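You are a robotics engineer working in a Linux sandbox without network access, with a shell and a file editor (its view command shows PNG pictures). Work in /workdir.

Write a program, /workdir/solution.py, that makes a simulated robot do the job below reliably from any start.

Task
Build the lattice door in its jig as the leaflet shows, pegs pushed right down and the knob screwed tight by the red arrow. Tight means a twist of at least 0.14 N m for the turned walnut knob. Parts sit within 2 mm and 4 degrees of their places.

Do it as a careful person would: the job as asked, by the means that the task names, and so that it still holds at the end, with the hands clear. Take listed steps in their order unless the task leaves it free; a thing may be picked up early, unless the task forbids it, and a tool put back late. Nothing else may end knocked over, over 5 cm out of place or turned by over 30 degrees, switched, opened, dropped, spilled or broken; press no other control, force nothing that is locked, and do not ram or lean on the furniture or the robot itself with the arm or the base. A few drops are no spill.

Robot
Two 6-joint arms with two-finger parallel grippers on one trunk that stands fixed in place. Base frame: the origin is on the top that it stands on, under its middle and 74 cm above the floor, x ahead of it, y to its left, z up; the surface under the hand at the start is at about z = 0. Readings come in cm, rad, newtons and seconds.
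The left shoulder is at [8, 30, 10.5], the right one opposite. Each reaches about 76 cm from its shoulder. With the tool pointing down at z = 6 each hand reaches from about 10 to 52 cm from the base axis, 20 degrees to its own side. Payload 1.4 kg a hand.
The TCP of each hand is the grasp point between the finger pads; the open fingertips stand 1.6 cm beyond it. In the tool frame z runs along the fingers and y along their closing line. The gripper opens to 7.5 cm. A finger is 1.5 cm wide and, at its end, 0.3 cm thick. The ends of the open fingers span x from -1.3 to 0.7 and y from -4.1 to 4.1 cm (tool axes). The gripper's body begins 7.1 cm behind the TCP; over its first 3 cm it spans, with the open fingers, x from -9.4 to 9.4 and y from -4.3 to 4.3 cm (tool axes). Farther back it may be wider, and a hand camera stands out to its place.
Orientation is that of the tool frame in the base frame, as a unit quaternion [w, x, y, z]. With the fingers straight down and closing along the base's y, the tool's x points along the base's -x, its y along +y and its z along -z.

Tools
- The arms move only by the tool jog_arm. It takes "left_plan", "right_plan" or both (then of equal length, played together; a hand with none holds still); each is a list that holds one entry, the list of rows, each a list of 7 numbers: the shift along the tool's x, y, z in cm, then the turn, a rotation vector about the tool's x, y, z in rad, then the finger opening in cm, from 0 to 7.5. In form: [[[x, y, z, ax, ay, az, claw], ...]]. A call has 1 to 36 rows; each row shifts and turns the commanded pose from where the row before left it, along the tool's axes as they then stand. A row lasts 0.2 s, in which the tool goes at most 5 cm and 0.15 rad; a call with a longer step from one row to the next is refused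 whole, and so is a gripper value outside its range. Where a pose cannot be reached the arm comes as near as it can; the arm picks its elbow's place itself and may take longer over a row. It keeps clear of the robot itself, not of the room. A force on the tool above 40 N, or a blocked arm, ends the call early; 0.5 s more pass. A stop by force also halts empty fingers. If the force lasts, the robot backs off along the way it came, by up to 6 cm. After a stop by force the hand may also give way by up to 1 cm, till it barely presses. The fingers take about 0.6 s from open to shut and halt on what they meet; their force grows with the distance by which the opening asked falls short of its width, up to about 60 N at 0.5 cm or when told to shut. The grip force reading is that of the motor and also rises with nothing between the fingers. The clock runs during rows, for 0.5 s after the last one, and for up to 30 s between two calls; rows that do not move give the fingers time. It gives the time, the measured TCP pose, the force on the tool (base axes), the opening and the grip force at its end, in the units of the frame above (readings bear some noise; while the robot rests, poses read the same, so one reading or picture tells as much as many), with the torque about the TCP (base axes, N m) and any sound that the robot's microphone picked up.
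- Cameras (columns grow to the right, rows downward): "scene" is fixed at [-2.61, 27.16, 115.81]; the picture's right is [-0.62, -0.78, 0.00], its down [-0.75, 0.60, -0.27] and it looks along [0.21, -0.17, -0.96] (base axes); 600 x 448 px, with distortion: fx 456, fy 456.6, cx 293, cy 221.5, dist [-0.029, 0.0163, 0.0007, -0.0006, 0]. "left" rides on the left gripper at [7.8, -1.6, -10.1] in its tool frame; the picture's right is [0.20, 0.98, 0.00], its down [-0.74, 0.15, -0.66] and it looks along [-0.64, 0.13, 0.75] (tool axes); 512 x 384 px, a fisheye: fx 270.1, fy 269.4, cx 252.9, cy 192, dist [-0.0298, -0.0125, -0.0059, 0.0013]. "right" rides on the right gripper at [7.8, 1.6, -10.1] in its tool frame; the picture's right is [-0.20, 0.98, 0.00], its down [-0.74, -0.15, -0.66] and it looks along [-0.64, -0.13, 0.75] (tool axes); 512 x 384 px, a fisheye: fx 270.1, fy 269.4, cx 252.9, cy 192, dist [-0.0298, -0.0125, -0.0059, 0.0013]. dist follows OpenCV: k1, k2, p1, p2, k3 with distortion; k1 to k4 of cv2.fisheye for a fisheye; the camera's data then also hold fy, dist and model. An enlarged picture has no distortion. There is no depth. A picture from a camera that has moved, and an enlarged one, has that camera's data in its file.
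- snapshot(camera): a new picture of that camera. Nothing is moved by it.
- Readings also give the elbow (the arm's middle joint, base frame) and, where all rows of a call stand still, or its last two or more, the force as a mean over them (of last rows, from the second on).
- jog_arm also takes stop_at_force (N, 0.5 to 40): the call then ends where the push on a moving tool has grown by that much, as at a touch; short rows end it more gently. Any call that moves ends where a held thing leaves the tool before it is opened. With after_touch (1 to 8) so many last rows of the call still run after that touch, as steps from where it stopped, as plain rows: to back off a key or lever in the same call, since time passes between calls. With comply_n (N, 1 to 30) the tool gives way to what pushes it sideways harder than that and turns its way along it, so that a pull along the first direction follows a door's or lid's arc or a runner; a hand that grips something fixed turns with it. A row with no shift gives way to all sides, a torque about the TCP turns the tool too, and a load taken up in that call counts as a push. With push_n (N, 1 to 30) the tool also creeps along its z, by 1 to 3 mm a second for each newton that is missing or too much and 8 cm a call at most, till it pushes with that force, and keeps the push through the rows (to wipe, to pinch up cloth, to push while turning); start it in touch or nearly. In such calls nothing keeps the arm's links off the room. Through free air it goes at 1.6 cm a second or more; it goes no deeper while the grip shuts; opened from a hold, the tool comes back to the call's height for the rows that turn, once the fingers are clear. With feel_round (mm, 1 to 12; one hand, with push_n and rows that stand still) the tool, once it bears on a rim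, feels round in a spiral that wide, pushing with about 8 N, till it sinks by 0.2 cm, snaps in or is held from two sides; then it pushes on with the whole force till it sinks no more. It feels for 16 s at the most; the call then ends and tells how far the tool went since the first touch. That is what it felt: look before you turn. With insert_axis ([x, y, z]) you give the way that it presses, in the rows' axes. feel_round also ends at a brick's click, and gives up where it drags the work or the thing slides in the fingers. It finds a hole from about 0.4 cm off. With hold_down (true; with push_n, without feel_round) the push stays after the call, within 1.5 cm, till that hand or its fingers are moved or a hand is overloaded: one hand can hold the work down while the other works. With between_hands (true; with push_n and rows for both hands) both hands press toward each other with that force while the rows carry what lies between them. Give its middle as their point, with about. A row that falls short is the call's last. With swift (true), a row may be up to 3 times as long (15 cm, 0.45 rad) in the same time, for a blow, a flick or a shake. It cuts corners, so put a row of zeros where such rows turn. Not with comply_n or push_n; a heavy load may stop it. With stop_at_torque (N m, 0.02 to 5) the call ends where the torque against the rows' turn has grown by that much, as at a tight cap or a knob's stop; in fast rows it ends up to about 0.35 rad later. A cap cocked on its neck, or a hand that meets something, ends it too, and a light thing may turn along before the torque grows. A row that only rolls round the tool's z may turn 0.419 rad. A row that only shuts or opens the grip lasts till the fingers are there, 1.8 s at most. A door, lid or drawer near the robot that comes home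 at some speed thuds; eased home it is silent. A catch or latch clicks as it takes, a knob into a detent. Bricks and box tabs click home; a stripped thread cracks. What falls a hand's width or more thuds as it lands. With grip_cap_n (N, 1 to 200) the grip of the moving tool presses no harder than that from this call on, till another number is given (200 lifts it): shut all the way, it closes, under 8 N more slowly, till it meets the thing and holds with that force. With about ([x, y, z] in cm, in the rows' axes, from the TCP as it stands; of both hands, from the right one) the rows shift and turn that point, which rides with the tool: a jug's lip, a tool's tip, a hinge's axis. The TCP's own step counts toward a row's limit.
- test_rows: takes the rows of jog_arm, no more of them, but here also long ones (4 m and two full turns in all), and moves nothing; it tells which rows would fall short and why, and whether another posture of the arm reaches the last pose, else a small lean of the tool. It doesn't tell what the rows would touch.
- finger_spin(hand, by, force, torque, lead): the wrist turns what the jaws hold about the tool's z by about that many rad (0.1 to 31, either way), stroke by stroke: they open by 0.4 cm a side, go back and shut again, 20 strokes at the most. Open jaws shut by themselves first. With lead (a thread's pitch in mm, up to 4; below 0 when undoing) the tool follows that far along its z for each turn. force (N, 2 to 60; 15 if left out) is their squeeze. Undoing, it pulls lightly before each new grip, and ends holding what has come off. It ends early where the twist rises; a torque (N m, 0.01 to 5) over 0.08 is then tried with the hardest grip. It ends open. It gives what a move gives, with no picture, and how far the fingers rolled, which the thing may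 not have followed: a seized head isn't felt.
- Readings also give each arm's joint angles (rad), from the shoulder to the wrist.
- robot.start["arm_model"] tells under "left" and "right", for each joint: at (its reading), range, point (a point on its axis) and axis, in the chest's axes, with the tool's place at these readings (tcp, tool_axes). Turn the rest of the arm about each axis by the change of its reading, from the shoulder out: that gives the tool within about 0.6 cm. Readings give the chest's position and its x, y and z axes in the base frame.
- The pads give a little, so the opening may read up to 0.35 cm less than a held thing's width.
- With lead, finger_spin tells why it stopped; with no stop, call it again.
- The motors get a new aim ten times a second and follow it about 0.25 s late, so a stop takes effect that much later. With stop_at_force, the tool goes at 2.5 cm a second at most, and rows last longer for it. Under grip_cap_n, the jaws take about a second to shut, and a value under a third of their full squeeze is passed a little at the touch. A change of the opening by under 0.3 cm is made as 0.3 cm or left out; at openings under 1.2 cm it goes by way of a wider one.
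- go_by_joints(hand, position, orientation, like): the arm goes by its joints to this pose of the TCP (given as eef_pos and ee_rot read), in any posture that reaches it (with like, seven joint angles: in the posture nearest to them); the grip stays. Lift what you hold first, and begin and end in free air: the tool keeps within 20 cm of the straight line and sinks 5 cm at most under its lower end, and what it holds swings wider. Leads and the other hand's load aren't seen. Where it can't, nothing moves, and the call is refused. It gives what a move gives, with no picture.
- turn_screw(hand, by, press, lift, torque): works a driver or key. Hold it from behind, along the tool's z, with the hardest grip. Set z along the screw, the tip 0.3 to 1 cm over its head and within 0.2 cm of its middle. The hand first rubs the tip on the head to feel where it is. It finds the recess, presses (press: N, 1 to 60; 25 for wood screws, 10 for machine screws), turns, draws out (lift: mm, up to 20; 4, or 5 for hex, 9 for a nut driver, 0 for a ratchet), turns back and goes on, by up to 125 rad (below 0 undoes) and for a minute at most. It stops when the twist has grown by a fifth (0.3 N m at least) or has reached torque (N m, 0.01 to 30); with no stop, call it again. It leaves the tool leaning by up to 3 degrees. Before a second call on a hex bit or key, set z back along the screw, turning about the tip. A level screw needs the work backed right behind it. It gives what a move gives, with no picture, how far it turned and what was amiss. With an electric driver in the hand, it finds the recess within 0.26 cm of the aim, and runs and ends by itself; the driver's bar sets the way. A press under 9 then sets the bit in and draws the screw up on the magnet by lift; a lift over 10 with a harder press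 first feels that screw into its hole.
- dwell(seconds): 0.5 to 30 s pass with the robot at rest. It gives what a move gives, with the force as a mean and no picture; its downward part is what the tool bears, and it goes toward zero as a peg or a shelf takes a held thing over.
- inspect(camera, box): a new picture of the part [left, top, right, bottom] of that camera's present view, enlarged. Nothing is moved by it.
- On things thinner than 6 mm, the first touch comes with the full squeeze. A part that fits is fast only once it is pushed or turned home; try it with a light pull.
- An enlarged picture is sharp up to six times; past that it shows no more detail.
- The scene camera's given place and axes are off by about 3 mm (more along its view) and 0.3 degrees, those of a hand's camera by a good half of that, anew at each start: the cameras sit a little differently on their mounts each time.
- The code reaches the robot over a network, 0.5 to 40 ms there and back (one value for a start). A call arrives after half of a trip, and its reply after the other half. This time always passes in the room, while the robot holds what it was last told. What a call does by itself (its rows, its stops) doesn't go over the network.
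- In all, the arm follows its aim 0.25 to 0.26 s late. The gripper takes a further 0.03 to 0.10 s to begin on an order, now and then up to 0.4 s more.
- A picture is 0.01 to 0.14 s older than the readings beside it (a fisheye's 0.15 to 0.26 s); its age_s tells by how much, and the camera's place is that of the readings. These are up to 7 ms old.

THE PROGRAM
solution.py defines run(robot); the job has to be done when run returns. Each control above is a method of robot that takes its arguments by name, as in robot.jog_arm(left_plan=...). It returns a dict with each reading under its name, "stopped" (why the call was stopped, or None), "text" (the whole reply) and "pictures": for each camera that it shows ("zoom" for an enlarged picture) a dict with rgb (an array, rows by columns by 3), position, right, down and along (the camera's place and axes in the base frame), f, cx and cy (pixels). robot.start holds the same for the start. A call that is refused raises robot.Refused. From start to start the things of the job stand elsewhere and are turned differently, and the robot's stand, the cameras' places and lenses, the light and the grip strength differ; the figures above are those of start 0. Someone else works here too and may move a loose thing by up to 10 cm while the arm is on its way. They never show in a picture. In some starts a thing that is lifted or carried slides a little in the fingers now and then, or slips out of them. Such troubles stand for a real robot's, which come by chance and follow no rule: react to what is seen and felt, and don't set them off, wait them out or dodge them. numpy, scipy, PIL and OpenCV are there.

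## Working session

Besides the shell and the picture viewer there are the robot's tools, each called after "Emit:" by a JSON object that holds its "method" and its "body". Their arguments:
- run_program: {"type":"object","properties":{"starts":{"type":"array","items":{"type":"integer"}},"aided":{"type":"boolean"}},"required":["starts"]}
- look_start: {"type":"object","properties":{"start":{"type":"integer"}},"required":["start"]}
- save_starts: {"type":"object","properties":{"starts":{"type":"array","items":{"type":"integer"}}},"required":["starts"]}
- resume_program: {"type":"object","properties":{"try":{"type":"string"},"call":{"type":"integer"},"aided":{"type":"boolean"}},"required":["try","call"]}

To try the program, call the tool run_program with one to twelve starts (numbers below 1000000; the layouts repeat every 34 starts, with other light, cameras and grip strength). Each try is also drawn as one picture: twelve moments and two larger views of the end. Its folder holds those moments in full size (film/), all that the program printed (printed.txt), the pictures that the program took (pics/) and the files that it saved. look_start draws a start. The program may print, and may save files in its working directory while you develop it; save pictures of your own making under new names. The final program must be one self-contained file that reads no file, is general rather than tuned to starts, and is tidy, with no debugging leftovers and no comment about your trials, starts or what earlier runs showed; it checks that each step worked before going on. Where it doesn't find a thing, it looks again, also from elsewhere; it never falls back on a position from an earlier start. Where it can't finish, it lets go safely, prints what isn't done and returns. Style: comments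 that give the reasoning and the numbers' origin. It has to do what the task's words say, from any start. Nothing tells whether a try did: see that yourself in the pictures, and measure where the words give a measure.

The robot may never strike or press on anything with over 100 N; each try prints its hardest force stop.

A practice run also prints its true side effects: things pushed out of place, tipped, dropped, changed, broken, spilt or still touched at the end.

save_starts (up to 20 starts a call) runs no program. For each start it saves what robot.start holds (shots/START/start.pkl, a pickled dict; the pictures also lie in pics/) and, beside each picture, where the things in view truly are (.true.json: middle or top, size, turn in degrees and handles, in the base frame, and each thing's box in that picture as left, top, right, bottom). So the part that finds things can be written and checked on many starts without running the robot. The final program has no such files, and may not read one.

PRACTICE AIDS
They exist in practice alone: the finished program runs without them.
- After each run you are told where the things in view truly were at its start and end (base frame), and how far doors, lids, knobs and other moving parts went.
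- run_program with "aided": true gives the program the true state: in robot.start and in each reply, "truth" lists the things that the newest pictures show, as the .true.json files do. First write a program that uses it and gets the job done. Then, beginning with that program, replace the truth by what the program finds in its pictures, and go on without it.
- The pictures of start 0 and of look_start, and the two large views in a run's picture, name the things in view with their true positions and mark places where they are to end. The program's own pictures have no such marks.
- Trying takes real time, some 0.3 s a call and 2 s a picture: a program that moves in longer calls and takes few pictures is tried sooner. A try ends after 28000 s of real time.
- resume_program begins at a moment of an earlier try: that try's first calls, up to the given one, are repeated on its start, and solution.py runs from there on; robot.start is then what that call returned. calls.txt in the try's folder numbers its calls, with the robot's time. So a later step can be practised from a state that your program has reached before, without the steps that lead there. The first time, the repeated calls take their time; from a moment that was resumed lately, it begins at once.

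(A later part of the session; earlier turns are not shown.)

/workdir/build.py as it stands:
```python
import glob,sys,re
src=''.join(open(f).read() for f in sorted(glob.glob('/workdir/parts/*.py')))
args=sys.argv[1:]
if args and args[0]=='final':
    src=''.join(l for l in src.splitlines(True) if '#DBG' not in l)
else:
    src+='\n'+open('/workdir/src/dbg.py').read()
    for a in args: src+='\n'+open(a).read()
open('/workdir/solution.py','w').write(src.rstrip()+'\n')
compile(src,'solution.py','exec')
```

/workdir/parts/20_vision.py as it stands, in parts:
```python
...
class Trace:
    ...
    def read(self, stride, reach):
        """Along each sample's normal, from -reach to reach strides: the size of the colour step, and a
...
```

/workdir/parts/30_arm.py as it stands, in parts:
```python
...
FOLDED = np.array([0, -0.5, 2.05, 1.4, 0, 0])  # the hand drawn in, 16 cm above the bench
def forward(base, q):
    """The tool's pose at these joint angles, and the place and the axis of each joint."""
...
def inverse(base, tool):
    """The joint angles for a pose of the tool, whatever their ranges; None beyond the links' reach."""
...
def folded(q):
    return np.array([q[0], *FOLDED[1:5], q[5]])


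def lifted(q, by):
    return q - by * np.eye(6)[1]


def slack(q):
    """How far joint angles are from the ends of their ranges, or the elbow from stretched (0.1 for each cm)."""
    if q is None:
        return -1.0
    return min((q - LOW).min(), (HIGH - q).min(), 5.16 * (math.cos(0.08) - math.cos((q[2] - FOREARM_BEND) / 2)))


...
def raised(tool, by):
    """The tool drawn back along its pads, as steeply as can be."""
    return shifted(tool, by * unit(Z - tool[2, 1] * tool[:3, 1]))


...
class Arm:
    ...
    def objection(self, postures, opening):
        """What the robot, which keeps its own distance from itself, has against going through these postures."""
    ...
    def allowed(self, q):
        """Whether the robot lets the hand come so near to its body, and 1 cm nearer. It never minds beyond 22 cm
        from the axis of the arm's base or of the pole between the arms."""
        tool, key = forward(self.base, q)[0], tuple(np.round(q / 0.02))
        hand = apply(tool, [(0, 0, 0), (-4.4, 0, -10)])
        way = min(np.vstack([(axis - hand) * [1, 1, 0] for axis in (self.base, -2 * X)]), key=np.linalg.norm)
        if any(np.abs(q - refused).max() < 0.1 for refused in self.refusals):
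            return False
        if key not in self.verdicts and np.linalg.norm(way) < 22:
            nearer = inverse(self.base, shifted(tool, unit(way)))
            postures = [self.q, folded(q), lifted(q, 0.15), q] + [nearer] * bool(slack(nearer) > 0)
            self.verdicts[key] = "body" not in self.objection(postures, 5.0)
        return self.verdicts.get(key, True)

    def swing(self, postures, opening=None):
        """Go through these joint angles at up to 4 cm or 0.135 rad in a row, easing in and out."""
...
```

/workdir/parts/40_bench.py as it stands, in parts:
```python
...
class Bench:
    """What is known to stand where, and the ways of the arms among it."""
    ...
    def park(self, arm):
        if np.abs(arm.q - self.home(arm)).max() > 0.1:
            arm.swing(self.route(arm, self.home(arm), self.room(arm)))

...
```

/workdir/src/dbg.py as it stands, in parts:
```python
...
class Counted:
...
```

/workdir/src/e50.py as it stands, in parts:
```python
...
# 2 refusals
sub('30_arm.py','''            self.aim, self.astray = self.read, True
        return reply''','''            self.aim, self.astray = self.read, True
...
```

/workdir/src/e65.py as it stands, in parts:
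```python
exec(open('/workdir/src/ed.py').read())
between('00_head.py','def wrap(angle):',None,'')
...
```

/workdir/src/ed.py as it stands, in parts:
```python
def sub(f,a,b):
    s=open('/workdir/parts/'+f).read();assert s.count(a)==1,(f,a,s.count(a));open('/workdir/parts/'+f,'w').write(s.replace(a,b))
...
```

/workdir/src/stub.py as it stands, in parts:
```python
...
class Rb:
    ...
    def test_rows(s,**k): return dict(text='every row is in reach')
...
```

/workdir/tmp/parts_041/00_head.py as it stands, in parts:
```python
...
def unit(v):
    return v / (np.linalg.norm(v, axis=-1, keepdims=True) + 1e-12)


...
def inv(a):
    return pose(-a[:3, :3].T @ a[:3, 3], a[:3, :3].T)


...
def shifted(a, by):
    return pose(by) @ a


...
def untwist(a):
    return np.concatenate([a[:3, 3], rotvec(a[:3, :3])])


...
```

```bash
cd /workdir && for s in 39 56 37; do echo "=== $s"; awk '/CHECKPOINT.*knob/{f=1} f' runs/042_start$s/log.txt | grep -vE '^ *[0-9]+ +(refit|side|align|hold|free|twist|knob|bearings|review)' | cut -c1-200 | head -60; done
```

```text
=== 39
1345 CHECKPOINT 2759 knob
1353 CARRY knob right cost 1.7 +z [  7.108 -16.429   1.25 ] [13.053  3.922  1.25 ]  spare 2.0  
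1356   sight 0.64 58 [-0.041  0.175  0.015  0.041 -0.039  0.083] arm [ 0.008 -0.008 -0.065] ends True
1356   SHORT right [ 0.873 -0.282  2.334  1.254 -0.132  0.534] : row 1 (row 1: the arm would meet the robot's body; short by 0.5 cm and 0.0 rad)
1356   sight 0.64 58 [-0.003 -0.001 -0.008  0.05  -0.031  0.011] arm [0.003 0.002 0.008] ends True
1357   SHORT right [ 0.873 -0.282  2.334  1.254 -0.132  0.534] : row 1 (row 1: the arm would meet the robot's body; short by 0.5 cm and 0.0 rad)
1357   SHORT right [ 0.873 -0.282  2.334  1.254 -0.132  0.535] : row 1 (row 1: the arm would meet the robot's body; short by 0.6 cm and 0.0 rad)
1357   miss [0.508 0.001 3.957] [0. 0. 0. 0. 0. 0.]
1357 TROUBLE the fingers met something beside the knob
1358 [0, 0, 0, 0, 0, 0, 0, 0] 
1359   SYNC right True [-0.055 -0.229  0.135 -0.033  0.082  0.034]
1380 tray [0.5, 0.24] [ -0.504 -31.458   0.008  -0.126  -0.028   0.028]
1383 pinned 0.48 [ -0.511 -31.459   0.      0.      0.     -0.01 ]
1395   OBJECTION 2 right hand would fall short: row 17, 18, 19, 20, 21, 22, 23, 24, 25, 26, 27, 28, 29, 30, 31, 32, 33, 34, 35, 36 (row 17: the arm would meet the robot'
1395   OBJECTION 3 right hand would fall short: row 17, 18, 19, 20, 21, 22, 23, 24, 25, 26, 27, 28, 29, 30, 31, 32, 33, 34, 35, 36 (row 17: the arm would meet the robot'
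1396   OBJECTION 3 right hand would fall short: row 17, 18, 19, 20, 21, 22, 23, 24, 25, 26, 27, 28, 29, 30, 31, 32, 33, 34, 35, 36 (row 17: the arm would meet the robot'
1396   OBJECTION 4 right hand would fall short: row 18, 19, 20, 21, 22, 23, 24, 25, 26, 27, 28, 29, 30, 31, 32, 33, 34, 35, 36 (row 18: the arm would meet the robot's bo
1401 id [  8.086 -16.635   0.6  ] 2 [('knob', '+z', 847, (485, 413, 0.3, 0.0)), ('knob', '+z', 847, (477, 413, 0.3, 0.0)), ('knob', '+z', 841, (409, 481, 0.3, 0.0)), ('knob', '+z', 841, (415, 478, 0.3
1410 id [40.129 20.242  2.472] 3 [] []
1417 id [40.316 25.071  2.076] 3 [] []
1424 id [39.036 32.558  2.6  ] 3 [] []
1424 [0, 0, 0, 0, 0, 0, 0, 1] kno+z(7,-16,1.2)
1424 TROUBLE no knob was to be had
1432 CARRY knob right cost 2.1 +z [  7.092 -16.328   1.25 ] [13.053  3.922  1.25 ]  spare 2.0  
1433   OBJECTION 2 right hand would fall short: row 36 (row 36: the arm would meet the robot's body; short by 0.5 cm and 0.0 rad; no clear posture reaches the last pose 
1433 TROUBLE there is no free way for the right arm
1435 CARRY knob left cost 2.5 +z [  7.092 -16.328   1.25 ] [12.914  0.925  1.25 ]  spare 2.0  
1437   sight 0.54 75 [-0.043  0.299  0.093  0.519  0.01  -3.65 ] arm [ 0.006  0.03  -0.582] ends True
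1438   sight 0.48 90 [ 0.01   0.056 -0.009  0.167 -0.031  1.782] arm [0.027 0.037 0.016] ends True
1439   SHORT left [-1.451  0.641  1.242  0.907  0.042  0.219] : row 3 (row 3: the arm would meet the robot's body; short by 0.6 cm and 0.0 rad)
1439   SHORT left [-1.451  0.641  1.242  0.907  0.042  0.219] : row 1 (row 1: the arm would meet the robot's body; short by 0.6 cm and 0.0 rad)
1439   miss [0.485 0.284 2.542] [-0.026 -0.014 -0.077  0.     0.001 -0.   ]
1439 TROUBLE the fingers met something beside the knob
1441   SYNC left True [ 0.584 -0.497  1.586 -0.315  0.247  0.105]
1442 [0, 0, 0, 0, 0, 0, 0, 0] 
1462 tray [0.56, 0.25] [ -0.512 -31.46    0.019   0.038   0.106   0.003]
1465 pinned 0.48 [ -0.515 -31.457   0.      0.      0.     -0.017]
1481 id [  7.97  -17.062   0.6  ] 2 [('knob', '+z', 746, (396, 378, 0.2, 0.1)), ('knob', '+z', 742, (375, 389, 0.2, 0.1)), ('knob', '+z', 738, (392, 375, 0.2, 0.1)), ('knob', '+z', 736, (392, 377, 0.3
1490 id [26.919 13.615  1.8  ] 3 [] []
1497 id [32.958 13.291  1.8  ] 3 [] []
1503 id [39.82  14.384  2.425] 3 [] []
1510 id [40.041 19.116  2.316] 3 [] []
1510 [0, 0, 0, 0, 0, 0, 0, 1] kno+z(7,-16,1.2)
1510 TROUBLE no knob was to be had
1520 CARRY knob left cost 3.1 +z [  7.028 -16.382   1.25 ] [12.914  0.925  1.25 ]  spare 2.0  
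1521   sight 0.68 55 [-0.242  0.147  0.117  0.016 -0.009  3.581] arm [-0.     0.02  -0.489] ends True
1522   sight 0.63 57 [-0.006  0.025  0.05   0.04  -0.062  0.139] arm [ 0.011  0.014 -0.097] ends True
1523   grasp miss [ 0.044  0.008 -0.027  0.229 -0.093  0.073] sag [-0.029  0.015 -0.287] 0.0
1523   width 2.64 2.8 51.4
1528   set down [-0.002 -0.014  0.309 -0.446  0.392 -0.025]
1532 CARRY knob left cost 0.1 +z [12.912  0.911  1.25 ] None  spare 2.0  
1534   sight 0.55 70 [ 0.007  0.02   0.062 -0.49   0.06  -0.062] arm [-0.001  0.001 -0.276] ends True
1535   sight 0.57 77 [-0.012 -0.043  0.025 -0.226  0.015 -0.916] arm [ 0.006  0.039 -0.064] ends True
1536   grasp miss [ 0.079  0.013  0.042 -0.045  0.176 -0.045] sag [-0.029 -0.143 -0.195] 0.0
1537   width 2.64 2.8 51.0
1541   watched True
1551    above [ 0.4 -0.2 10.1] far [-0.2 10.1] roll 0.1
1554          [ 1.  -0.5  6.6] far [-0.5  6.6] roll -0.2
1557    seen  [0.5 0.3 6.1] far [0.3 6.1] roll -0.1
1573   sweep left 2.0 -2.1
=== 56
1630 CHECKPOINT 3483 knob
1635 CARRY knob right cost 1.5 +z [  8.053 -17.686   1.25 ] [13.633  2.289  1.25 ]  spare 2.0  
1637   sight 0.61 69 [-0.075  0.177  0.024  0.128 -0.06  -0.816] arm [ 0.008 -0.011 -0.116] ends True
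1638   SHORT right [ 1.059 -0.537  2.413  1.181 -0.038  0.9  ] : row 1 (row 1: the arm would meet the robot's body; short by 0.5 cm and 0.0 rad)
1638   sight 0.61 68 [ 0.024 -0.002  0.01  -0.007 -0.018 -2.002] arm [-0.021 -0.003 -0.011] ends True
1638   SHORT right [ 1.067 -0.536  2.416  1.175 -0.036  0.906] : row 2 (row 2: the arm would meet the robot's body; short by 0.6 cm and 0.0 rad)
1639   SHORT right [ 1.067 -0.536  2.416  1.175 -0.036  0.906] : row 1 (row 1: the arm would meet the robot's body; short by 0.6 cm and 0.0 rad)
1639   miss [ 0.303 -0.216  3.816] [0. 0. 0. 0. 0. 0.]
1639 TROUBLE the fingers met something beside the knob
1640 [0, 0, 0, 0, 0, 0, 0, 0] 
1642   SYNC right True [-0.298  0.279  0.155 -0.257 -0.153 -0.091]
1660 tray [0.55, 0.3] [ -0.503 -31.447  -0.029  -0.091   0.156   0.025]
1663 pinned 0.46 [ -0.25  -31.435   0.      0.      0.      0.492]
1676 id [  7.469 -17.969   0.6  ] 2 [('knob', '+z', 635, (298, 369, 0.3, 0.1)), ('knob', '+z', 632, (372, 301, 0.3, 0.1)), ('knob', '+z', 630, (303, 364, 0.3, 0.1)), ('knob', '+z', 627, (371, 300, 0.3
1683 id [39.001 31.651  2.515] 3 [] []
1683 [0, 0, 0, 0, 0, 0, 0, 1] kno+z(8,-18,1.2)
1683 TROUBLE no knob was to be had
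1691 CARRY knob left cost 2.1 +z [  7.904 -17.747   1.25 ] [13.583 -0.711  1.25 ]  spare 2.0  
1693   sight 0.58 58 [-0.156  0.075  0.07   0.059 -0.195 -0.739] arm [-0.005  0.011 -0.297] ends True
1694   sight 0.53 58 [-0.008 -0.026 -0.001 -0.013 -0.076  0.287] arm [-0.022 -0.009  0.   ] ends True
1695   grasp miss [-0.061  0.042  0.07  -0.149 -0.247  0.154] sag [-0.003  0.13   0.11 ] 0.0
1696   width 2.64 2.8 54.0
1699   set down [ 0.079 -0.136  0.187 -0.167  0.14   0.135]
1704 CARRY knob left cost 0.5 +z [13.662 -0.847  1.25 ] None  spare 2.0  
1705   sight 0.55 70 [-0.029 -0.047  0.032 -0.344  0.034 -1.951] arm [ 0.001  0.005 -0.133] ends True
1706   sight 0.58 76 [-0.008 -0.009  0.008 -0.1    0.06  -0.16 ] arm [ 0.005  0.009 -0.022] ends True
1707   grasp miss [-0.061  0.017 -0.045 -0.017 -0.228 -0.24 ] sag [-0.065  0.16   0.081] 0.0
1707   width 2.64 2.8 54.6
1711   watched True
1721    above [ 1.1  0.3 10.9] far [ 0.3 10.9] roll 0.1
1724          [0.6 0.  6.3] far [0.  6.3] roll 0.0
1726    seen  [0.2 0.6 6.5] far [0.6 6.5] roll 0.6
1741   sweep left 2.0 -2.1
=== 37
1488 CHECKPOINT 3364 knob
1494 CARRY knob right cost 1.5 +z [ 3.057 -9.598  1.25 ] [14.628  2.237  1.25 ]  spare 2.0  
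1497 TROUBLE the knob is not where it was
1505 id [ 6.709 -2.645  0.6  ] 2 [('knob', '+z', 738, (360, 402, 0.2, 0.2)), ('knob', '+z', 726, (353, 397, 0.2, 0.2)), ('knob', '+z', 725, (403, 349, 0.2, 0.2)), ('knob', '+z', 722, (351, 392, 0.2, 0
1505 [0, 0, 0, 0, 0, 0, 0, 1] kno+z(5,-3,1.2)
1512 CARRY knob left cost 2.1 +z [ 5.215 -3.346  1.25 ] [11.517 -0.647  1.25 ]  spare 2.0  
1514   sight 0.77 48 [-0.019 -0.226  0.074 -0.013  0.055  0.361] arm [ 0.005  0.015 -0.298] ends True
1515   SHORT left [-1.229  0.507  1.641  1.19   0.548 -1.143] : row 3 (row 3: the arm would meet the robot's body; short by 0.5 cm and 0.0 rad)
1515   sight 0.77 49 [ 0.018 -0.037  0.048  0.103  0.032  0.86 ] arm [-0.016  0.033 -0.064] ends True
1516   SHORT left [-1.229  0.507  1.641  1.19   0.548 -1.143] : row 1 (row 1: the arm would meet the robot's body; short by 0.5 cm and 0.0 rad)
1516   SHORT left [-1.229  0.507  1.641  1.19   0.548 -1.143] : row 1 (row 1: the arm would meet the robot's body; short by 0.5 cm and 0.0 rad)
1516   miss [-0.135  0.28   2.997] [0. 0. 0. 0. 0. 0.]
1516 TROUBLE the fingers met something beside the knob
1518   SYNC left True [-0.104 -0.092 -0.002 -0.331 -0.008  0.106]
1526 id [ 5.463 -3.167  0.6  ] 2 [('knob', '+z', 679, (292, 401, 0.2, 0.2)), ('knob', '+z', 677, (288, 402, 0.2, 0.2)), ('knob', '+z', 677, (292, 398, 0.2, 0.2)), ('knob', '+z', 677, (403, 285, 0.2, 0
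1526 [0, 0, 0, 0, 0, 0, 0, 1] kno+z(5,-3,1.2)
1529 CARRY knob left cost 2.7 +z [ 5.114 -3.291  1.25 ] [39.858 34.306  1.25 ]  spare 2.0  
1532   sight 0.79 48 [-0.162  0.306  0.087  0.004 -0.047 -0.213] arm [-0.002  0.019 -0.356] ends True
1533   sight 0.73 51 [-0.024  0.02   0.026 -0.271  0.077 -0.632] arm [-0.017  0.021 -0.05 ] ends True
1534   grasp miss [ 0.061  0.004 -0.005  0.089  0.323  0.054] sag [-0.013 -0.015 -0.158] 0.0
1534   width 2.64 2.8 59.2
1539   set down [-0.028  0.052 -0.254  0.047  0.016 -0.126]
1540 CARRY knob left cost 0.6 +z [39.83  34.358  1.25 ] None  spare 2.0  
1541   sight 0.55 71 [ 0.169 -0.064 -0.059  0.329  0.108 -0.304] arm [-0.007  0.002  0.253] ends True
1542   sight 0.50 77 [ 0.05  -0.016  0.003  0.12  -0.121 -1.93 ] arm [-0.043  0.011 -0.01 ] ends True
1543   grasp miss [-0.014 -0.008  0.011 -0.    -0.079 -0.043] sag [-0.014 -0.025 -0.191] 0.0
1544   width 2.64 2.8 59.7
1548   watched True
1557    above [-0.3  0.3 10.3] far [ 0.3 10.3] roll 0.0
1560          [ 2.  -0.1  8.1] far [-0.1  8.1] roll -0.4
1563    seen  [ 1.8 -0.2  7.9] far [-0.2  7.9] roll -0.3
1564          [-0.   0.3 19.2] far [ 0.3 19.2] roll -0.3
1572    above [-0.5 -0.   9.5] far [-0.   9.5] roll 0.0
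1575          [0.3 0.7 6.3] far [0.7 6.3] roll 0.2
1578    seen  [-0.1  0.2  6.3] far [0.2 6.3] roll -0.5
1584   sweep left 2.1 -2.0
1710   SYNC left False [ 0.281 -0.046  0.575 -0.066  0.441  0.958]
```

```bash
cd /workdir && cat > src/p50.py <<'EOF'
def run(robot):
    robot=Counted(robot,limit=400);b=Bench(robot)
    for a in b.arms: b.park(a)
    cases=[(0,[0.873,-0.282,2.334,1.254,-0.132,0.534]),(0,[1.059,-0.537,2.413,1.181,-0.038,0.9]),(0,[-0.057,-0.206,2.382,0.966,0.052,0.051]),(1,[-1.451,0.641,1.242,0.907,0.042,0.219]),(1,[-1.229,0.507,1.641,1.19,0.548,-1.143])]
    for k,qh in cases:
        a=b.arms[k];qh=np.array(qh);hover=forward(a.base,qh)[0]
        print('CASE',a.name,hover[:3,3],hover[:3,2],hover[:3,0])
        for d in (-2,0,1,2,3.9):
            q=inverse(a.base,raised(hover,-d))
            tool=forward(a.base,q)[0]
            t=a.objection([a.q,folded(q),lifted(q,0.15),q],5.0)
            a.verdicts.clear()
            print('  d',d,'allowed',a.allowed(q),'|',t[-230:])
        try:
            a.swing([a.q,folded(qh),lifted(qh,0.15),inverse(a.base,raised(hover,1))],4.8)
            for step in (0.5,1,4):
                n=int(5/step)
                aims=[raised(a.aim,-step*(i+1)) for i in range(n)]
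                rows=[untwist(inv(x)@y).tolist()+[4.8] for x,y in zip([a.aim]+aims,aims)]
                print('  step',step,robot.test_rows(**{a.name+'_plan':[rows]})['text'][-260:])
            a.swing([a.q,lifted(qh,0.15),folded(qh),FOLDED])
        except Trouble as t: print(t)
EOF
python3 build.py src/p50.py
```

```text
(no output)
```

Emit:
{"method": "run_program", "body": {"starts": [39], "aided": true}}

```text
start 39: the program ran to its end; ended at 40 s after 79 calls; force stops 0; side effects: none; picture: runs/043_start39/film.png
truly, at the start (base frame, cm): studded cherry stile middle [35.3, 43.3, 1.2], turned 0.0 degrees; cherry door rail middle [35.9, 53.4, 0.8], turned 2.0 degrees; plain cherry stile middle [34.5, 47.5, 0.8], turned 0.0 degrees; cherry door rail middle [19.0, 62.4, 0.8], turned -6.0 degrees; long lattice bar middle [16.8, 26.3, 0.6], turned 88.0 degrees; long lattice bar middle [33.5, -0.5, 1.5], turned 0.0 degrees; short lattice bar middle [47.6, -26.0, 0.6], turned 4.0 degrees; short lattice bar middle [33.5, -6.5, 1.5], turned 0.0 degrees; short lattice bar middle [48.7, 5.2, 0.6], turned -97.0 degrees; pointed walnut brace middle [32.7, 6.2, 0.6], turned 178.0 degrees; walnut peg middle [32.5, -21.5, 2.3], turned -90.0 degrees; pointed walnut brace middle [47.2, -20.3, 0.2], turned -125.0 degrees; walnut peg middle [35.0, -16.1, 2.3], turned 127.0 degrees; pointed walnut brace middle [13.8, -13.0, 0.6], turned 131.0 degrees; walnut peg middle [34.0, -29.7, 1.4], turned -47.0 degrees; pointed walnut brace middle [24.4, -31.6, 0.6], turned 13.0 degrees
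truly, at the end (base frame, cm): studded cherry stile middle [35.3, 43.3, 1.2], turned 0.0 degrees; cherry door rail middle [35.9, 53.4, 0.8], turned 2.0 degrees; plain cherry stile middle [34.5, 47.5, 0.8], turned 0.0 degrees; cherry door rail middle [19.0, 62.4, 0.8], turned -6.0 degrees; long lattice bar middle [16.8, 26.3, 0.6], turned 88.0 degrees; long lattice bar middle [33.5, -0.5, 1.5], turned 0.0 degrees; short lattice bar middle [47.6, -26.0, 0.6], turned 4.0 degrees; short lattice bar middle [33.5, -6.5, 1.5], turned 0.0 degrees; short lattice bar middle [48.7, 5.2, 0.6], turned -97.0 degrees; pointed walnut brace middle [32.7, 6.2, 0.6], turned 178.0 degrees; walnut peg middle [32.5, -21.5, 2.3], turned -90.0 degrees; pointed walnut brace middle [47.2, -20.3, 0.2], turned -125.0 degrees; walnut peg middle [35.0, -16.1, 2.3], turned 127.0 degrees; pointed walnut brace middle [13.8, -13.0, 0.6], turned 131.0 degrees; walnut peg middle [34.0, -29.7, 1.4], turned -47.0 degrees; pointed walnut brace middle [24.4, -31.6, 0.6], turned 13.0 degrees
0] rad about the base axes)
  step 4 right hand would fall short: row 1 (row 1: the arm would meet the robot's body; short by 2.9 cm and 0.0 rad; no clear posture reaches the last pose from here; it does with the tool turned by [-0.262, 0.035, 0.0] rad about the base axes)
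CASE left [ 11.896 -16.829   5.781] [-0.001 -0.347 -0.938] [ 0.106  0.933 -0.345]
  d -2 allowed True | 
  d 0 allowed True | 
  d 1 allowed True | 
  d 2 allowed True | 
  d 3.9 allowed False | ort: row 33, 34, 35, 36 (row 33: the arm would meet the robot's body; short by 0.6 cm and 0.017 rad; no clear posture reaches the last pose from here; it does with the tool turned by [0.035, 0.244, -0.087] rad about the base axes)
  step 0.5 left hand would fall short: row 9, 10 (row 9: the arm would meet the robot's body; short by 0.5 cm and 0.0 rad; no clear posture reaches the last pose from here; it does with the tool turned by [0.035, 0.244, -0.087] rad about the base axes)
  step 1 left hand would fall short: row 5 (row 5: the arm would meet the robot's body; short by 1.0 cm and 0.0 rad; no clear posture reaches the last pose from here; it does with the tool turned by [0.035, 0.244, -0.087] rad about the base axes)
  step 4 every row is in reach
CASE left [ 5.687 -5.165  6.46 ] [-0.547 -0.018 -0.837] [-0.837  0.036  0.546]
  d -2 allowed True | 
  d 0 allowed True | 
  d 1 allowed False |  fall short: row 35, 36 (row 35: the arm would meet the robot's body; short by 0.4 cm and 0.017 rad; no clear posture reaches the last pose from here; it does with the tool turned by [0.227, -0.017, -0.14] rad about the base axes)
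  d 2 allowed False | rt: row 33, 34, 35, 36 (row 33: the arm would meet the robot's body; short by 0.4 cm and 0.017 rad; no clear posture reaches the last pose from here; it does with the tool turned by [0.297, -0.384, -0.192] rad about the base axes)
  d 3.9 allowed True | 
  step 0.5 left hand would fall short: row 3, 4, 5, 6, 7, 8, 9, 10 (row 3: the arm would meet the robot's body; short by 0.3 cm and 0.0 rad; another posture of the arm reaches the last pose)
  step 1 left hand would fall short: row 2, 3, 4, 5 (row 2: the arm would meet the robot's body; short by 0.9 cm and 0.0 rad; another posture of the arm reaches the last pose)
  step 4 left hand would fall short: row 1 (row 1: the arm would meet the robot's body; short by 2.8 cm and 0.0 rad; no clear posture reaches the last pose from here; it does with the tool turned by [0.157, -0.192, -0.087] rad about the base axes)
```

```bash
cd /workdir && cut -c1-260 runs/043_start39/printed.txt | head -30
```

```text
CASE right [ 10.044 -18.316   7.184] [-0.205 -0.04  -0.978] [-0.925 -0.318  0.207]
  d -2 allowed True | 
  d 0 allowed True | 
  d 1 allowed True | 
  d 2 allowed True | 
  d 3.9 allowed True | 
  step 0.5 right hand would fall short: row 3, 4, 5, 6, 7, 8, 9, 10 (row 3: the arm would meet the robot's body; short by 0.5 cm and 0.0 rad; another posture of the arm reaches the last pose)
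  step 1 right hand would fall short: row 2, 3, 4, 5 (row 2: the arm would meet the robot's body; short by 1.0 cm and 0.0 rad; another posture of the arm reaches the last pose)
  step 4 right hand would fall short: row 1 (row 1: the arm would meet the robot's body; short by 3.1 cm and 0.0 rad; no clear posture reaches the last pose from here; it does with the tool turned by [0.227, -0.122, -0.052] rad about the base axes)
CASE right [  8.793 -16.706   7.512] [ 0.008  0.092 -0.996] [-0.987 -0.159 -0.023]
  d -2 allowed True | 
  d 0 allowed True | 
  d 1 allowed True | 
  d 2 allowed True | 
  d 3.9 allowed True | 
  step 0.5 right hand would fall short: row 3, 4, 5, 6, 7, 8, 9, 10 (row 3: the arm would meet the robot's body; short by 0.5 cm and 0.0 rad; no clear posture reaches the last pose from here)
  step 1 right hand would fall short: row 2, 3, 4, 5 (row 2: the arm would meet the robot's body; short by 1.0 cm and 0.0 rad; no clear posture reaches the last pose from here)
  step 4 right hand would fall short: row 1 (row 1: the arm would meet the robot's body; short by 3.0 cm and 0.0 rad; no clear posture reaches the last pose from here)
CASE right [ 21.696 -31.537   3.32 ] [-0.003 -0.052 -0.999] [-0.994  0.108 -0.002]
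  d -2 allowed True | 
  d 0 allowed True | 
  d 1 allowed False | nd would fall short: row 24 (row 24: the arm would meet the robot's body; short by 0.5 cm and 0.0 rad; no clear posture reaches the last pose from here; it does with the tool turned by [-0.262, 0.035, 0.0] rad about the base axes)
  d 2 allowed False | ould fall short: row 23, 24 (row 23: the arm would meet the robot's body; short by 0.4 cm and 0.0 rad; no clear posture reaches the last pose from here; it does with the tool turned by [-0.262, 0.035, 0.0] rad about the base axes)
  d 3.9 allowed False |  fall short: row 22, 23, 24 (row 22: the arm would meet the robot's body; short by 0.3 cm and 0.0 rad; no clear posture reaches the last pose from here; it does with the tool turned by [-0.262, 0.035, 0.0] rad about the base axes)
  step 0.5 right hand would fall short: row 4, 5, 6, 7, 8, 9, 10 (row 4: the arm would meet the robot's body; short by 0.5 cm and 0.0 rad; no clear posture reaches the last pose from here; it does with the tool turned by [-0.262, 0.035, 0.0] rad about the base
  step 1 right hand would fall short: row 2, 3, 4, 5 (row 2: the arm would meet the robot's body; short by 0.8 cm and 0.0 rad; no clear posture reaches the last pose from here; it does with the tool turned by [-0.262, 0.035, 0.0] rad about the base axes)
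  step 4 right hand would fall short: row 1 (row 1: the arm would meet the robot's body; short by 2.9 cm and 0.0 rad; no clear posture reaches the last pose from here; it does with the tool turned by [-0.262, 0.035, 0.0] rad about the base axes)
CASE left [ 11.896 -16.829   5.781] [-0.001 -0.347 -0.938] [ 0.106  0.933 -0.345]
  d -2 allowed True | 
  d 0 allowed True | 
```

```bash
cd /workdir && cat > src/p50.py <<'EOF'
def run(robot):
    robot=Counted(robot,limit=400);b=Bench(robot)
    cases=[(0,[0.873,-0.282,2.334,1.254,-0.132,0.534]),(0,[1.059,-0.537,2.413,1.181,-0.038,0.9]),(1,[-1.229,0.507,1.641,1.19,0.548,-1.143])]
    def test(a,aims,op):
        rows=[untwist(inv(x)@y).tolist()+[op] for x,y in zip([a.aim]+aims,aims)]
        return robot.test_rows(**{a.name+'_plan':[rows]})['text'][:200]
    def probe(a,qh,tag):
        hover=forward(a.base,qh)[0]
        top=inverse(a.base,raised(hover,2))
        P=[a.q,folded(qh),top]
        way=[forward(a.base,q)[0] for x,y in zip(P,P[1:]) for q in np.linspace(x,y,9)[1:]]
        for op in (5.0,):
            print(' ',tag,'descent',op,test(a,way+[raised(hover,2-0.5*i) for i in range(1,13)],op))
        for d in (1,2,3,4):
            q=inverse(a.base,raised(hover,-d));P=[a.q,folded(q),lifted(q,.15),q]
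            print(' ',tag,'joint',d,test(a,[forward(a.base,q)[0] for x,y in zip(P,P[1:]) for q in np.linspace(x,y,13)[1:]],5.0))
    for k,qh in cases:
        print('CASE');probe(b.arms[k],np.array(qh),'start')
    for a in b.arms: b.park(a)
    for k,qh in cases:
        a=b.arms[k];qh=np.array(qh);hover=forward(a.base,qh)[0]
        print('CASE');probe(a,qh,'parked')
        a.swing([a.q,folded(qh)],4.8);probe(a,qh,'turned')
        a.swing([a.q,inverse(a.base,raised(hover,1))],4.8);probe(a,qh,'there')
        print(a.reply[a.name+'_joint angles'],a.q)
        a.swing([a.q,folded(qh),FOLDED])
EOF
python3 build.py src/p50.py
```

```text
(no output)
```

Emit:
{"method": "run_program", "body": {"starts": [39], "aided": true}}

```text
start 39: the program ran to its end; ended at 27 s after 73 calls; force stops 0; side effects: none; picture: runs/044_start39/film.png
truly, at the start (base frame, cm): studded cherry stile middle [35.3, 43.3, 1.2], turned 0.0 degrees; cherry door rail middle [35.9, 53.4, 0.8], turned 2.0 degrees; plain cherry stile middle [34.5, 47.5, 0.8], turned 0.0 degrees; cherry door rail middle [19.0, 62.4, 0.8], turned -6.0 degrees; long lattice bar middle [16.8, 26.3, 0.6], turned 88.0 degrees; long lattice bar middle [33.5, -0.5, 1.5], turned 0.0 degrees; short lattice bar middle [47.6, -26.0, 0.6], turned 4.0 degrees; short lattice bar middle [33.5, -6.5, 1.5], turned 0.0 degrees; short lattice bar middle [48.7, 5.2, 0.6], turned -97.0 degrees; pointed walnut brace middle [32.7, 6.2, 0.6], turned 178.0 degrees; walnut peg middle [32.5, -21.5, 2.3], turned -90.0 degrees; pointed walnut brace middle [47.2, -20.3, 0.2], turned -125.0 degrees; walnut peg middle [35.0, -16.1, 2.3], turned 127.0 degrees; pointed walnut brace middle [13.8, -13.0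, 0.6], turned 131.0 degrees; walnut peg middle [34.0, -29.7, 1.4], turned -47.0 degrees; pointed walnut brace middle [24.4, -31.6, 0.6], turned 13.0 degrees
truly, at the end (base frame, cm): studded cherry stile middle [35.3, 43.3, 1.2], turned 0.0 degrees; cherry door rail middle [35.9, 53.4, 0.8], turned 2.0 degrees; plain cherry stile middle [34.5, 47.5, 0.8], turned 0.0 degrees; cherry door rail middle [19.0, 62.4, 0.8], turned -6.0 degrees; long lattice bar middle [16.8, 26.3, 0.6], turned 88.0 degrees; long lattice bar middle [33.5, -0.5, 1.5], turned 0.0 degrees; short lattice bar middle [47.6, -26.0, 0.6], turned 4.0 degrees; short lattice bar middle [33.5, -6.5, 1.5], turned 0.0 degrees; short lattice bar middle [48.7, 5.2, 0.6], turned -97.0 degrees; pointed walnut brace middle [32.7, 6.2, 0.6], turned 178.0 degrees; walnut peg middle [32.5, -21.5, 2.3], turned -90.0 degrees; pointed walnut brace middle [47.2, -20.3, 0.2], turned -125.0 degrees; walnut peg middle [35.0, -16.1, 2.3], turned 127.0 degrees; pointed walnut brace middle [13.8, -13.0, 0.6], turned 131.0 degrees; walnut peg middle [34.0, -29.7, 1.4], turned -47.0 degrees; pointed walnut brace middle [24.4, -31.6, 0.6], turned 13.0 degrees
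all short: row 32, 33, 34, 35, 36 (row 32: the arm would meet the robot's body; short by 0.4 cm and 0.017 rad; no clear posture reaches the last pose from here; it does with the tool 
  parked joint 3 left hand would fall short: row 29, 30, 31, 32, 33, 34, 35, 36 (row 29: the arm would meet the robot's body; short by 0.4 cm and 0.017 rad; no clear posture reaches the last pose from here; it does wi
  parked joint 4 left hand would fall short: row 27, 28, 29, 30, 31, 32, 33, 34, 35, 36 (row 27: the arm would meet the robot's body; short by 0.4 cm and 0.017 rad; another posture of the arm reaches the last pose)
  turned descent 5.0 left hand would fall short: row 22, 23, 24, 25, 26, 27, 28 (row 22: the arm would meet the robot's body; short by 0.5 cm and 0.0 rad; another posture of the arm reaches the last pose)
  turned joint 1 left hand would fall short: row 36 (row 36: the arm would meet the robot's body; short by 0.4 cm and 0.017 rad; no clear posture reaches the last pose from here; it does with the tool turned by [0.227
  turned joint 2 left hand would fall short: row 33, 34, 35, 36 (row 33: the arm would meet the robot's body; short by 0.4 cm and 0.017 rad; no clear posture reaches the last pose from here; it does with the tool turn
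  turned joint 3 left hand would fall short: row 32, 33, 34, 35, 36 (row 32: the arm would meet the robot's body; short by 0.4 cm and 0.017 rad; no clear posture reaches the last pose from here; it does with the tool 
  turned joint 4 every row is in reach
  there descent 5.0 left hand would fall short: row 22, 23, 24, 25, 26, 27, 28 (row 22: the arm would meet the robot's body; short by 0.5 cm and 0.0 rad; another posture of the arm reaches the last pose)
  there joint 1 left hand would fall short: row 35, 36 (row 35: the arm would meet the robot's body; short by 0.4 cm and 0.017 rad; no clear posture reaches the last pose from here; it does with the tool turned by [0
  there joint 2 left hand would fall short: row 33, 34, 35, 36 (row 33: the arm would meet the robot's body; short by 0.4 cm and 0.017 rad; no clear posture reaches the last pose from here; it does with the tool turn
  there joint 3 left hand would fall short: row 32, 33, 34, 35, 36 (row 32: the arm would meet the robot's body; short by 0.4 cm and 0.017 rad; no clear posture reaches the last pose from here; it does with the tool 
  there joint 4 every row is in reach
[1.232, 0.494, 0.0, 1.621, 1.229, 1.028, 1.148] [-1.232  0.494  1.621  1.229  0.543 -1.149]
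```

```bash
cd /workdir && cut -c1-175 runs/044_start39/printed.txt
```

```text
CASE
  start descent 5.0 right hand would fall short: row 21, 22, 23, 24, 25, 26, 27, 28 (row 21: the arm would meet the robot's body; short by 0.5 cm and 0.0 rad; another posture 
  start joint 1 every row is in reach
  start joint 2 every row is in reach
  start joint 3 every row is in reach
  start joint 4 every row is in reach
CASE
  start descent 5.0 right hand would fall short: row 20, 21, 22, 23, 24, 25, 26, 27, 28 (row 20: the arm would meet the robot's body; short by 0.3 cm and 0.0 rad; no clear pos
  start joint 1 every row is in reach
  start joint 2 every row is in reach
  start joint 3 right hand would fall short: row 24 (row 24: the arm would meet the robot's body; short by 0.3 cm and 0.0 rad; no clear posture reaches the last pose from here
  start joint 4 right hand would fall short: row 24 (row 24: the arm would meet the robot's body; short by 0.6 cm and 0.0 rad; no clear posture reaches the last pose from here
CASE
  start descent 5.0 left hand would fall short: row 21, 22, 23, 24, 25, 26, 27, 28 (row 21: the arm would meet the robot's body; short by 0.6 cm and 0.0 rad; another posture o
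  start joint 1 left hand would fall short: row 34, 35, 36 (row 34: the arm would meet the robot's body; short by 0.4 cm and 0.017 rad; no clear posture reaches the last pose 
  start joint 2 left hand would fall short: row 32, 33, 34, 35, 36 (row 32: the arm would meet the robot's body; short by 0.4 cm and 0.017 rad; no clear posture reaches the la
  start joint 3 left hand would fall short: row 29, 30, 31, 32, 33, 34, 35, 36 (row 29: the arm would meet the robot's body; short by 0.4 cm and 0.017 rad; no clear posture re
  start joint 4 left hand would fall short: row 27, 28, 29, 30, 31, 32, 33, 34, 35, 36 (row 27: the arm would meet the robot's body; short by 0.4 cm and 0.017 rad; another pos
CASE
  parked descent 5.0 right hand would fall short: row 21, 22, 23, 24, 25, 26, 27, 28 (row 21: the arm would meet the robot's body; short by 0.5 cm and 0.0 rad; another posture
  parked joint 1 every row is in reach
  parked joint 2 every row is in reach
  parked joint 3 every row is in reach
  parked joint 4 every row is in reach
  turned descent 5.0 right hand would fall short: row 21, 22, 23, 24, 25, 26, 27, 28 (row 21: the arm would meet the robot's body; short by 0.5 cm and 0.0 rad; another posture
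  turned joint 1 every row is in reach
  turned joint 2 every row is in reach
  turned joint 3 every row is in reach
  turned joint 4 every row is in reach
  there descent 5.0 right hand would fall short: row 21, 22, 23, 24, 25, 26, 27, 28 (row 21: the arm would meet the robot's body; short by 0.5 cm and 0.0 rad; another posture 
  there joint 1 every row is in reach
  there joint 2 every row is in reach
  there joint 3 every row is in reach
  there joint 4 every row is in reach
[0.871, -0.298, 0.0, 2.299, 1.304, 1.442, 0.529] [ 0.87  -0.298  2.299  1.304 -0.13   0.528]
CASE
  parked descent 5.0 right hand would fall short: row 21, 22, 23, 24, 25, 26, 27, 28 (row 21: the arm would meet the robot's body; short by 0.4 cm and 0.0 rad; no clear postur
  parked joint 1 every row is in reach
  parked joint 2 every row is in reach
  parked joint 3 every row is in reach
  parked joint 4 every row is in reach
  turned descent 5.0 right hand would fall short: row 21, 22, 23, 24, 25, 26, 27, 28 (row 21: the arm would meet the robot's body; short by 0.5 cm and 0.0 rad; no clear postur
  turned joint 1 every row is in reach
  turned joint 2 every row is in reach
  turned joint 3 every row is in reach
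  turned joint 4 every row is in reach
  there descent 5.0 right hand would fall short: row 22, 23, 24, 25, 26, 27, 28 (row 22: the arm would meet the robot's body; short by 0.4 cm and 0.0 rad; no clear posture rea
  there joint 1 every row is in reach
  there joint 2 every row is in reach
  there joint 3 every row is in reach
  there joint 4 every row is in reach
[1.056, -0.543, 0.0, 2.374, 1.223, 1.532, 0.899] [ 1.058 -0.542  2.374  1.224 -0.038  0.899]
CASE
  parked descent 5.0 left hand would fall short: row 21, 22, 23, 24, 25, 26, 27, 28 (row 21: the arm would meet the robot's body; short by 0.5 cm and 0.0 rad; another posture 
  parked joint 1 left hand would fall short: row 34, 35, 36 (row 34: the arm would meet the robot's body; short by 0.3 cm and 0.017 rad; no clear posture reaches the last pose
  parked joint 2 left hand would fall short: row 32, 33, 34, 35, 36 (row 32: the arm would meet the robot's body; short by 0.4 cm and 0.017 rad; no clear posture reaches the l
  parked joint 3 left hand would fall short: row 29, 30, 31, 32, 33, 34, 35, 36 (row 29: the arm would meet the robot's body; short by 0.4 cm and 0.017 rad; no clear posture r
  parked joint 4 left hand would fall short: row 27, 28, 29, 30, 31, 32, 33, 34, 35, 36 (row 27: the arm would meet the robot's body; short by 0.4 cm and 0.017 rad; another po
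  turned descent 5.0 left hand would fall short: row 22, 23, 24, 25, 26, 27, 28 (row 22: the arm would meet the robot's body; short by 0.5 cm and 0.0 rad; another posture of t
  turned joint 1 left hand would fall short: row 36 (row 36: the arm would meet the robot's body; short by 0.4 cm and 0.017 rad; no clear posture reaches the last pose from he
  turned joint 2 left hand would fall short: row 33, 34, 35, 36 (row 33: the arm would meet the robot's body; short by 0.4 cm and 0.017 rad; no clear posture reaches the last 
  turned joint 3 left hand would fall short: row 32, 33, 34, 35, 36 (row 32: the arm would meet the robot's body; short by 0.4 cm and 0.017 rad; no clear posture reaches the l
  turned joint 4 every row is in reach
  there descent 5.0 left hand would fall short: row 22, 23, 24, 25, 26, 27, 28 (row 22: the arm would meet the robot's body; short by 0.5 cm and 0.0 rad; another posture of th
  there joint 1 left hand would fall short: row 35, 36 (row 35: the arm would meet the robot's body; short by 0.4 cm and 0.017 rad; no clear posture reaches the last pose from
  there joint 2 left hand would fall short: row 33, 34, 35, 36 (row 33: the arm would meet the robot's body; short by 0.4 cm and 0.017 rad; no clear posture reaches the last p
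  there joint 3 left hand would fall short: row 32, 33, 34, 35, 36 (row 32: the arm would meet the robot's body; short by 0.4 cm and 0.017 rad; no clear posture reaches the la
  there joint 4 every row is in reach
[1.232, 0.494, 0.0, 1.621, 1.229, 1.028, 1.148] [-1.232  0.494  1.621  1.229  0.543 -1.149]
```

```bash
cd /workdir && python3 - <<'EOF'
exec(open('/workdir/src/ed.py').read())
sub('30_arm.py','''        """Whether the robot lets the hand come so near to its body, and 1 cm nearer. It never minds beyond 22 cm
        from the axis of the arm's base or of the pole between the arms."""''','''        """Whether the robot lets the hand come straight down so near to its body, and then 1 cm nearer. It never
        minds beyond 22 cm from the axis of the arm's base or of the pole between the arms."""''')
sub('30_arm.py','''            nearer = inverse(self.base, shifted(tool, unit(way)))
            postures = [self.q, folded(q), lifted(q, 0.15), q] + [nearer] * bool(slack(nearer) > 0)
''','''            postures = (inverse(self.base, goal) for goal in (raised(tool, 5), tool, shifted(tool, unit(way))))
            postures = [self.q, folded(q)] + [posture for posture in postures if slack(posture) > 0]
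''')
EOF
for s in 100 49; do echo "=== $s"; grep -B14 -A8 'no free way' runs/042_start$s/log.txt | grep -vE '^ *[0-9]+ +(refit|side|align|free|twist|knob|bearings)' | cut -c1-220; done; echo "=== 43";  grep -B3 -A40 'held thing left' runs/042_start43/log.txt | grep -vE '^ *[0-9]+ +(refit|side|align|free|twist|knob|bearings)' | cut -c1-200 | head -40
```

```text
=== 100
 899          [ 1.7  1.9 10.3] far [1.3 8.8] roll -19.8
 902          [1.5 1.8 6.3] far [1.6 5.7] roll -0.1
 903          [-0.8  0.8  0. ] far [0.6 1. ] roll -0.2
 906   hold 0.66 136 [-0.002  0.002  0.011 -0.074 -0.177 -0.   ] sd [0.015 0.012 0.014 0.201 0.188 0.184]
 906   hold 0.64 269 [-0.008  0.008  0.008  0.529 -0.067 -0.025] sd [0.01  0.005 0.008 0.221 0.084 0.075]
 906    seen  [-0.5  0.2  0.4] far [0.7 1.4] roll -0.6
 908          [-0.5 -0.1  0.5] far [0.3 0.6] roll -0.4
 916   review 0.71 652 1 [[-0.9, 0.7, 0.6], [-0.9, 0.6, 0.3]]
 917 CARRY short bar left cost 1.2 +z [ 25.743 -16.981   1.5  ] None  spare 2.0  
 917   OBJECTION 2 left hand would fall short: row 36 (row 36: the arm would meet the other arm; short by 0.8 cm and 0.017 rad; no clear posture reaches the last pose fr
 917 TROUBLE there is no free way for the left arm
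 920 CARRY short bar right cost 2.3 +z [ 25.743 -16.981   1.5  ] [18.837 -0.852  0.6  ]  spare 2.0  
 924   sight 0.67 242 [-0.032  0.253 -0.165 -2.017 -0.202  0.544] arm [ 0.001 -0.009  0.162] ends (np.True_, array([0.89, 0.44]), array([37, 16]))
 926   sight 0.71 275 [-0.009 -0.082  0.012 -8.088 -1.288  0.069] arm [ 0.005  0.071 -0.012] ends (np.True_, array([0.93, 0.68]), array([35,  6]))
 928   grasp miss [-0.086  0.06  -0.284 -0.322 -0.16   0.181] sag [-0.146 -0.595 -0.956] 0.0
 928   width 0.43 0.5 58.9
 930   hold 0.62 154 [-0.059 -0.036 -0.067 -0.668  0.425 -0.062] sd [0.009 0.012 0.069 0.28  0.803 0.146]
 932   hold 0.80 154 [-0.081  0.023 -0.055  0.414  0.463  0.051] sd [0.007 0.01  0.065 0.26  0.869 0.137]
 934   set down [ 0.147  0.11   0.172  0.126 -0.052  0.137]
=== 49
1419   review 0.57 236 1 [[3.2, 3.6, 8.2], [3.5, 3.9, 8.1]]
1427   review 0.71 179 1 [[-0.8, 0.0, -0.6], [-0.5, 0.4, -0.4]]
1430 CARRY brace left cost 0.9 +z [ 17.265 -16.548   0.6  ] None  spare 2.0  
1430   OBJECTION 2 left hand would fall short: row 36 (row 36: the arm would meet the other arm; short by 0.6 cm and 0.052 rad; no clear posture reaches the last pose fr
1430 TROUBLE there is no free way for the left arm
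1432 CARRY brace right cost 2.0 +z [ 37.574 -31.911   0.6  ] [18.672  0.149  0.6  ]  spare 2.0  
1435   sight 0.57 89 [-0.052 -0.099 -0.062  0.314 -0.09   0.077] arm [-0.005 -0.001  0.183] ends (np.True_, array([0.78, 0.75]), array([59, 59]))
1435   sight 0.50 120 [ 0.015 -0.038 -0.016  0.063  0.12   0.191] arm [-0.019 -0.037  0.017] ends (np.True_, array([0.67, 0.71]), array([62, 62]))
1436   grasp miss [ 0.037 -0.014  0.061 -0.088  0.193 -0.086] sag [ 0.169 -0.154 -0.1  ] 0.0
1436   width 0.3 0.4 52.2
1438   hold 0.60 63 [ 0.004  0.023  0.11  -0.405 -0.257 -0.061] sd [0.033 0.014 0.084 0.318 0.604 0.169]
1440   hold 0.61 63 [ 0.011 -0.02   0.091  0.09  -0.187  0.026] sd [0.042 0.018 0.115 0.319 0.663 0.174]
1442   set down [ 0.138  0.075  0.151  0.047 -0.172 -0.191]
=== 43
1306   sight 0.60 108 [ 0.007 -0.024  0.037  0.149  0.074  0.094] arm [-0.003 -0.018 -0.129] ends (np.True_, array([0.72, 0.54]), array([59, 46]))
1308   grasp miss [ 0.087  0.047 -0.102 -0.049  0.297  0.111] sag [ 0.23  -0.346 -0.324] 0.0
1308   width 0.3 0.4 58.2
1309   STOP right stopped in row 5 (right hand): the held thing left the tool; the commanded pose is now the measured one
1309 TROUBLE the right arm was stopped: stopped in row 5 (right hand): the held thing left the tool; the commanded pose is now the measured one
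1310 [0, 0, 0, 0, 0, 1, 0, 1] kno+z(25,-73,1.2) bra+z(56,-66,0.6)
1310 [0, 0, 0, 0, 0, 1, 0, 1] kno+z(25,-73,1.2) bra+z(56,-66,0.6)
1313 CARRY brace right cost 3.5 +z [ 56.151 -65.698   0.6  ] [ 10.811 -61.983   0.6  ]  spare 2.0 resort 
1314   SYNC right True [-0.094 -0.065 -0.299 -0.203 -0.084 -0.023]
1315   sight 0.87 114 [-0.013 -0.167 -0.019  0.07   0.071  0.6  ] arm [0.004 0.002 0.175] ends (np.True_, array([0.96, 0.95]), array([80, 86]))
1316   sight 0.80 113 [-0.019  0.005 -0.002  0.143 -0.039  0.654] arm [0.016 0.005 0.01 ] ends (np.True_, array([0.95, 0.87]), array([80, 86]))
1318   grasp miss [ 0.093 -0.025 -0.03   0.034 -0.357  0.009] sag [ 0.138 -0.187 -0.081] 0.0
1318   width 6.11 6.2 57.2
1320   hold 0.65 90 [-0.096 -0.     0.037  0.209 -0.002 -0.297] sd [0.044 0.04  0.063 0.54  0.98  0.365]
1322   hold 0.81 90 [-0.045  0.     0.009  0.427 -0.548  0.193] sd [0.051 0.06  0.076 0.698 0.87  0.458]
1324   set down [ 0.082 -0.565  0.333 -1.257  0.017 -0.195]
1325 CARRY brace right cost 0.3 +z [ 10.893 -62.548   0.6  ] None  spare 2.0  
1326   sight 0.58 114 [ 0.064  0.05   0.045 -0.11   0.064 -1.192] arm [-0.005 -0.003 -0.127] ends (np.True_, array([0.73, 0.73]), array([65, 65]))
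1327   sight 0.58 120 [ 0.021 -0.034  0.011  0.014  0.096  0.096] arm [-0.02   0.03  -0.012] ends (np.True_, array([0.81, 0.67]), array([67, 66]))
1328   grasp miss [ 0.064  0.012 -0.037  0.035  0.203  0.32 ] sag [ 0.032  0.026 -0.209] 0.0
1328   width 0.29 0.4 57.7
1330   hold 0.67 53 [-0.011 -0.049  0.009 -0.345  0.824  0.057] sd [0.037 0.014 0.083 0.292 0.592 0.196]
1334   watched True
1334   attempt 0 [1 1 1] [0. 0. 0. 0. 0. 0.]
1337   hold 0.62 74 [ 0.097 -0.005 -0.155  0.079 -0.166 -0.147] sd [0.007 0.012 0.007 0.197 0.132 0.184]
1337   hold 0.62 127 [-0.022  0.054 -0.031  0.046 -0.012 -0.049] sd [0.005 0.008 0.005 0.278 0.108 0.167]
1340   hold 0.52 53 [-0.012  0.006 -0.002  0.402 -0.001  0.029] sd [0.016 0.009 0.029 0.328 0.168 0.193]
1340    above [-3.   0.4 16. ] far [ 0.3 22.9] roll -0.4
1341          [-3.1  0.5  7.5] far [ 0.3 14.4] roll 0.0
1343          [1.3 0.6 5.5] far [ 0.6 12.2] roll 0.6
1344          [2.1 1.  1. ] far [1.1 1.1] roll 0.8
1347          [2.3 1.1 1.4] far [0.9 1.1] roll 0.6
1349          [ 0.8  0.3 -0.6] far [ 0.5 -0.6] roll 0.6
1356   hold 0.65 45 [ 0.018 -0.002 -0.002  0.062 -0.048 -0.03 ] sd [0.015 0.012 0.009 0.197 0.174 0.202]
1356   hold 0.60 81 [-0.007 -0.001  0.003 -0.262 -0.013 -0.05 ] sd [0.01  0.008 0.006 0.363 0.131 0.195]
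1356    seen  [ 0.1 -0.6  0.2] far [-0.3  0.2] roll 0.6
1358          [-0.3 -0.3  0.4] far [-0.1  0.5] roll 0.6
```

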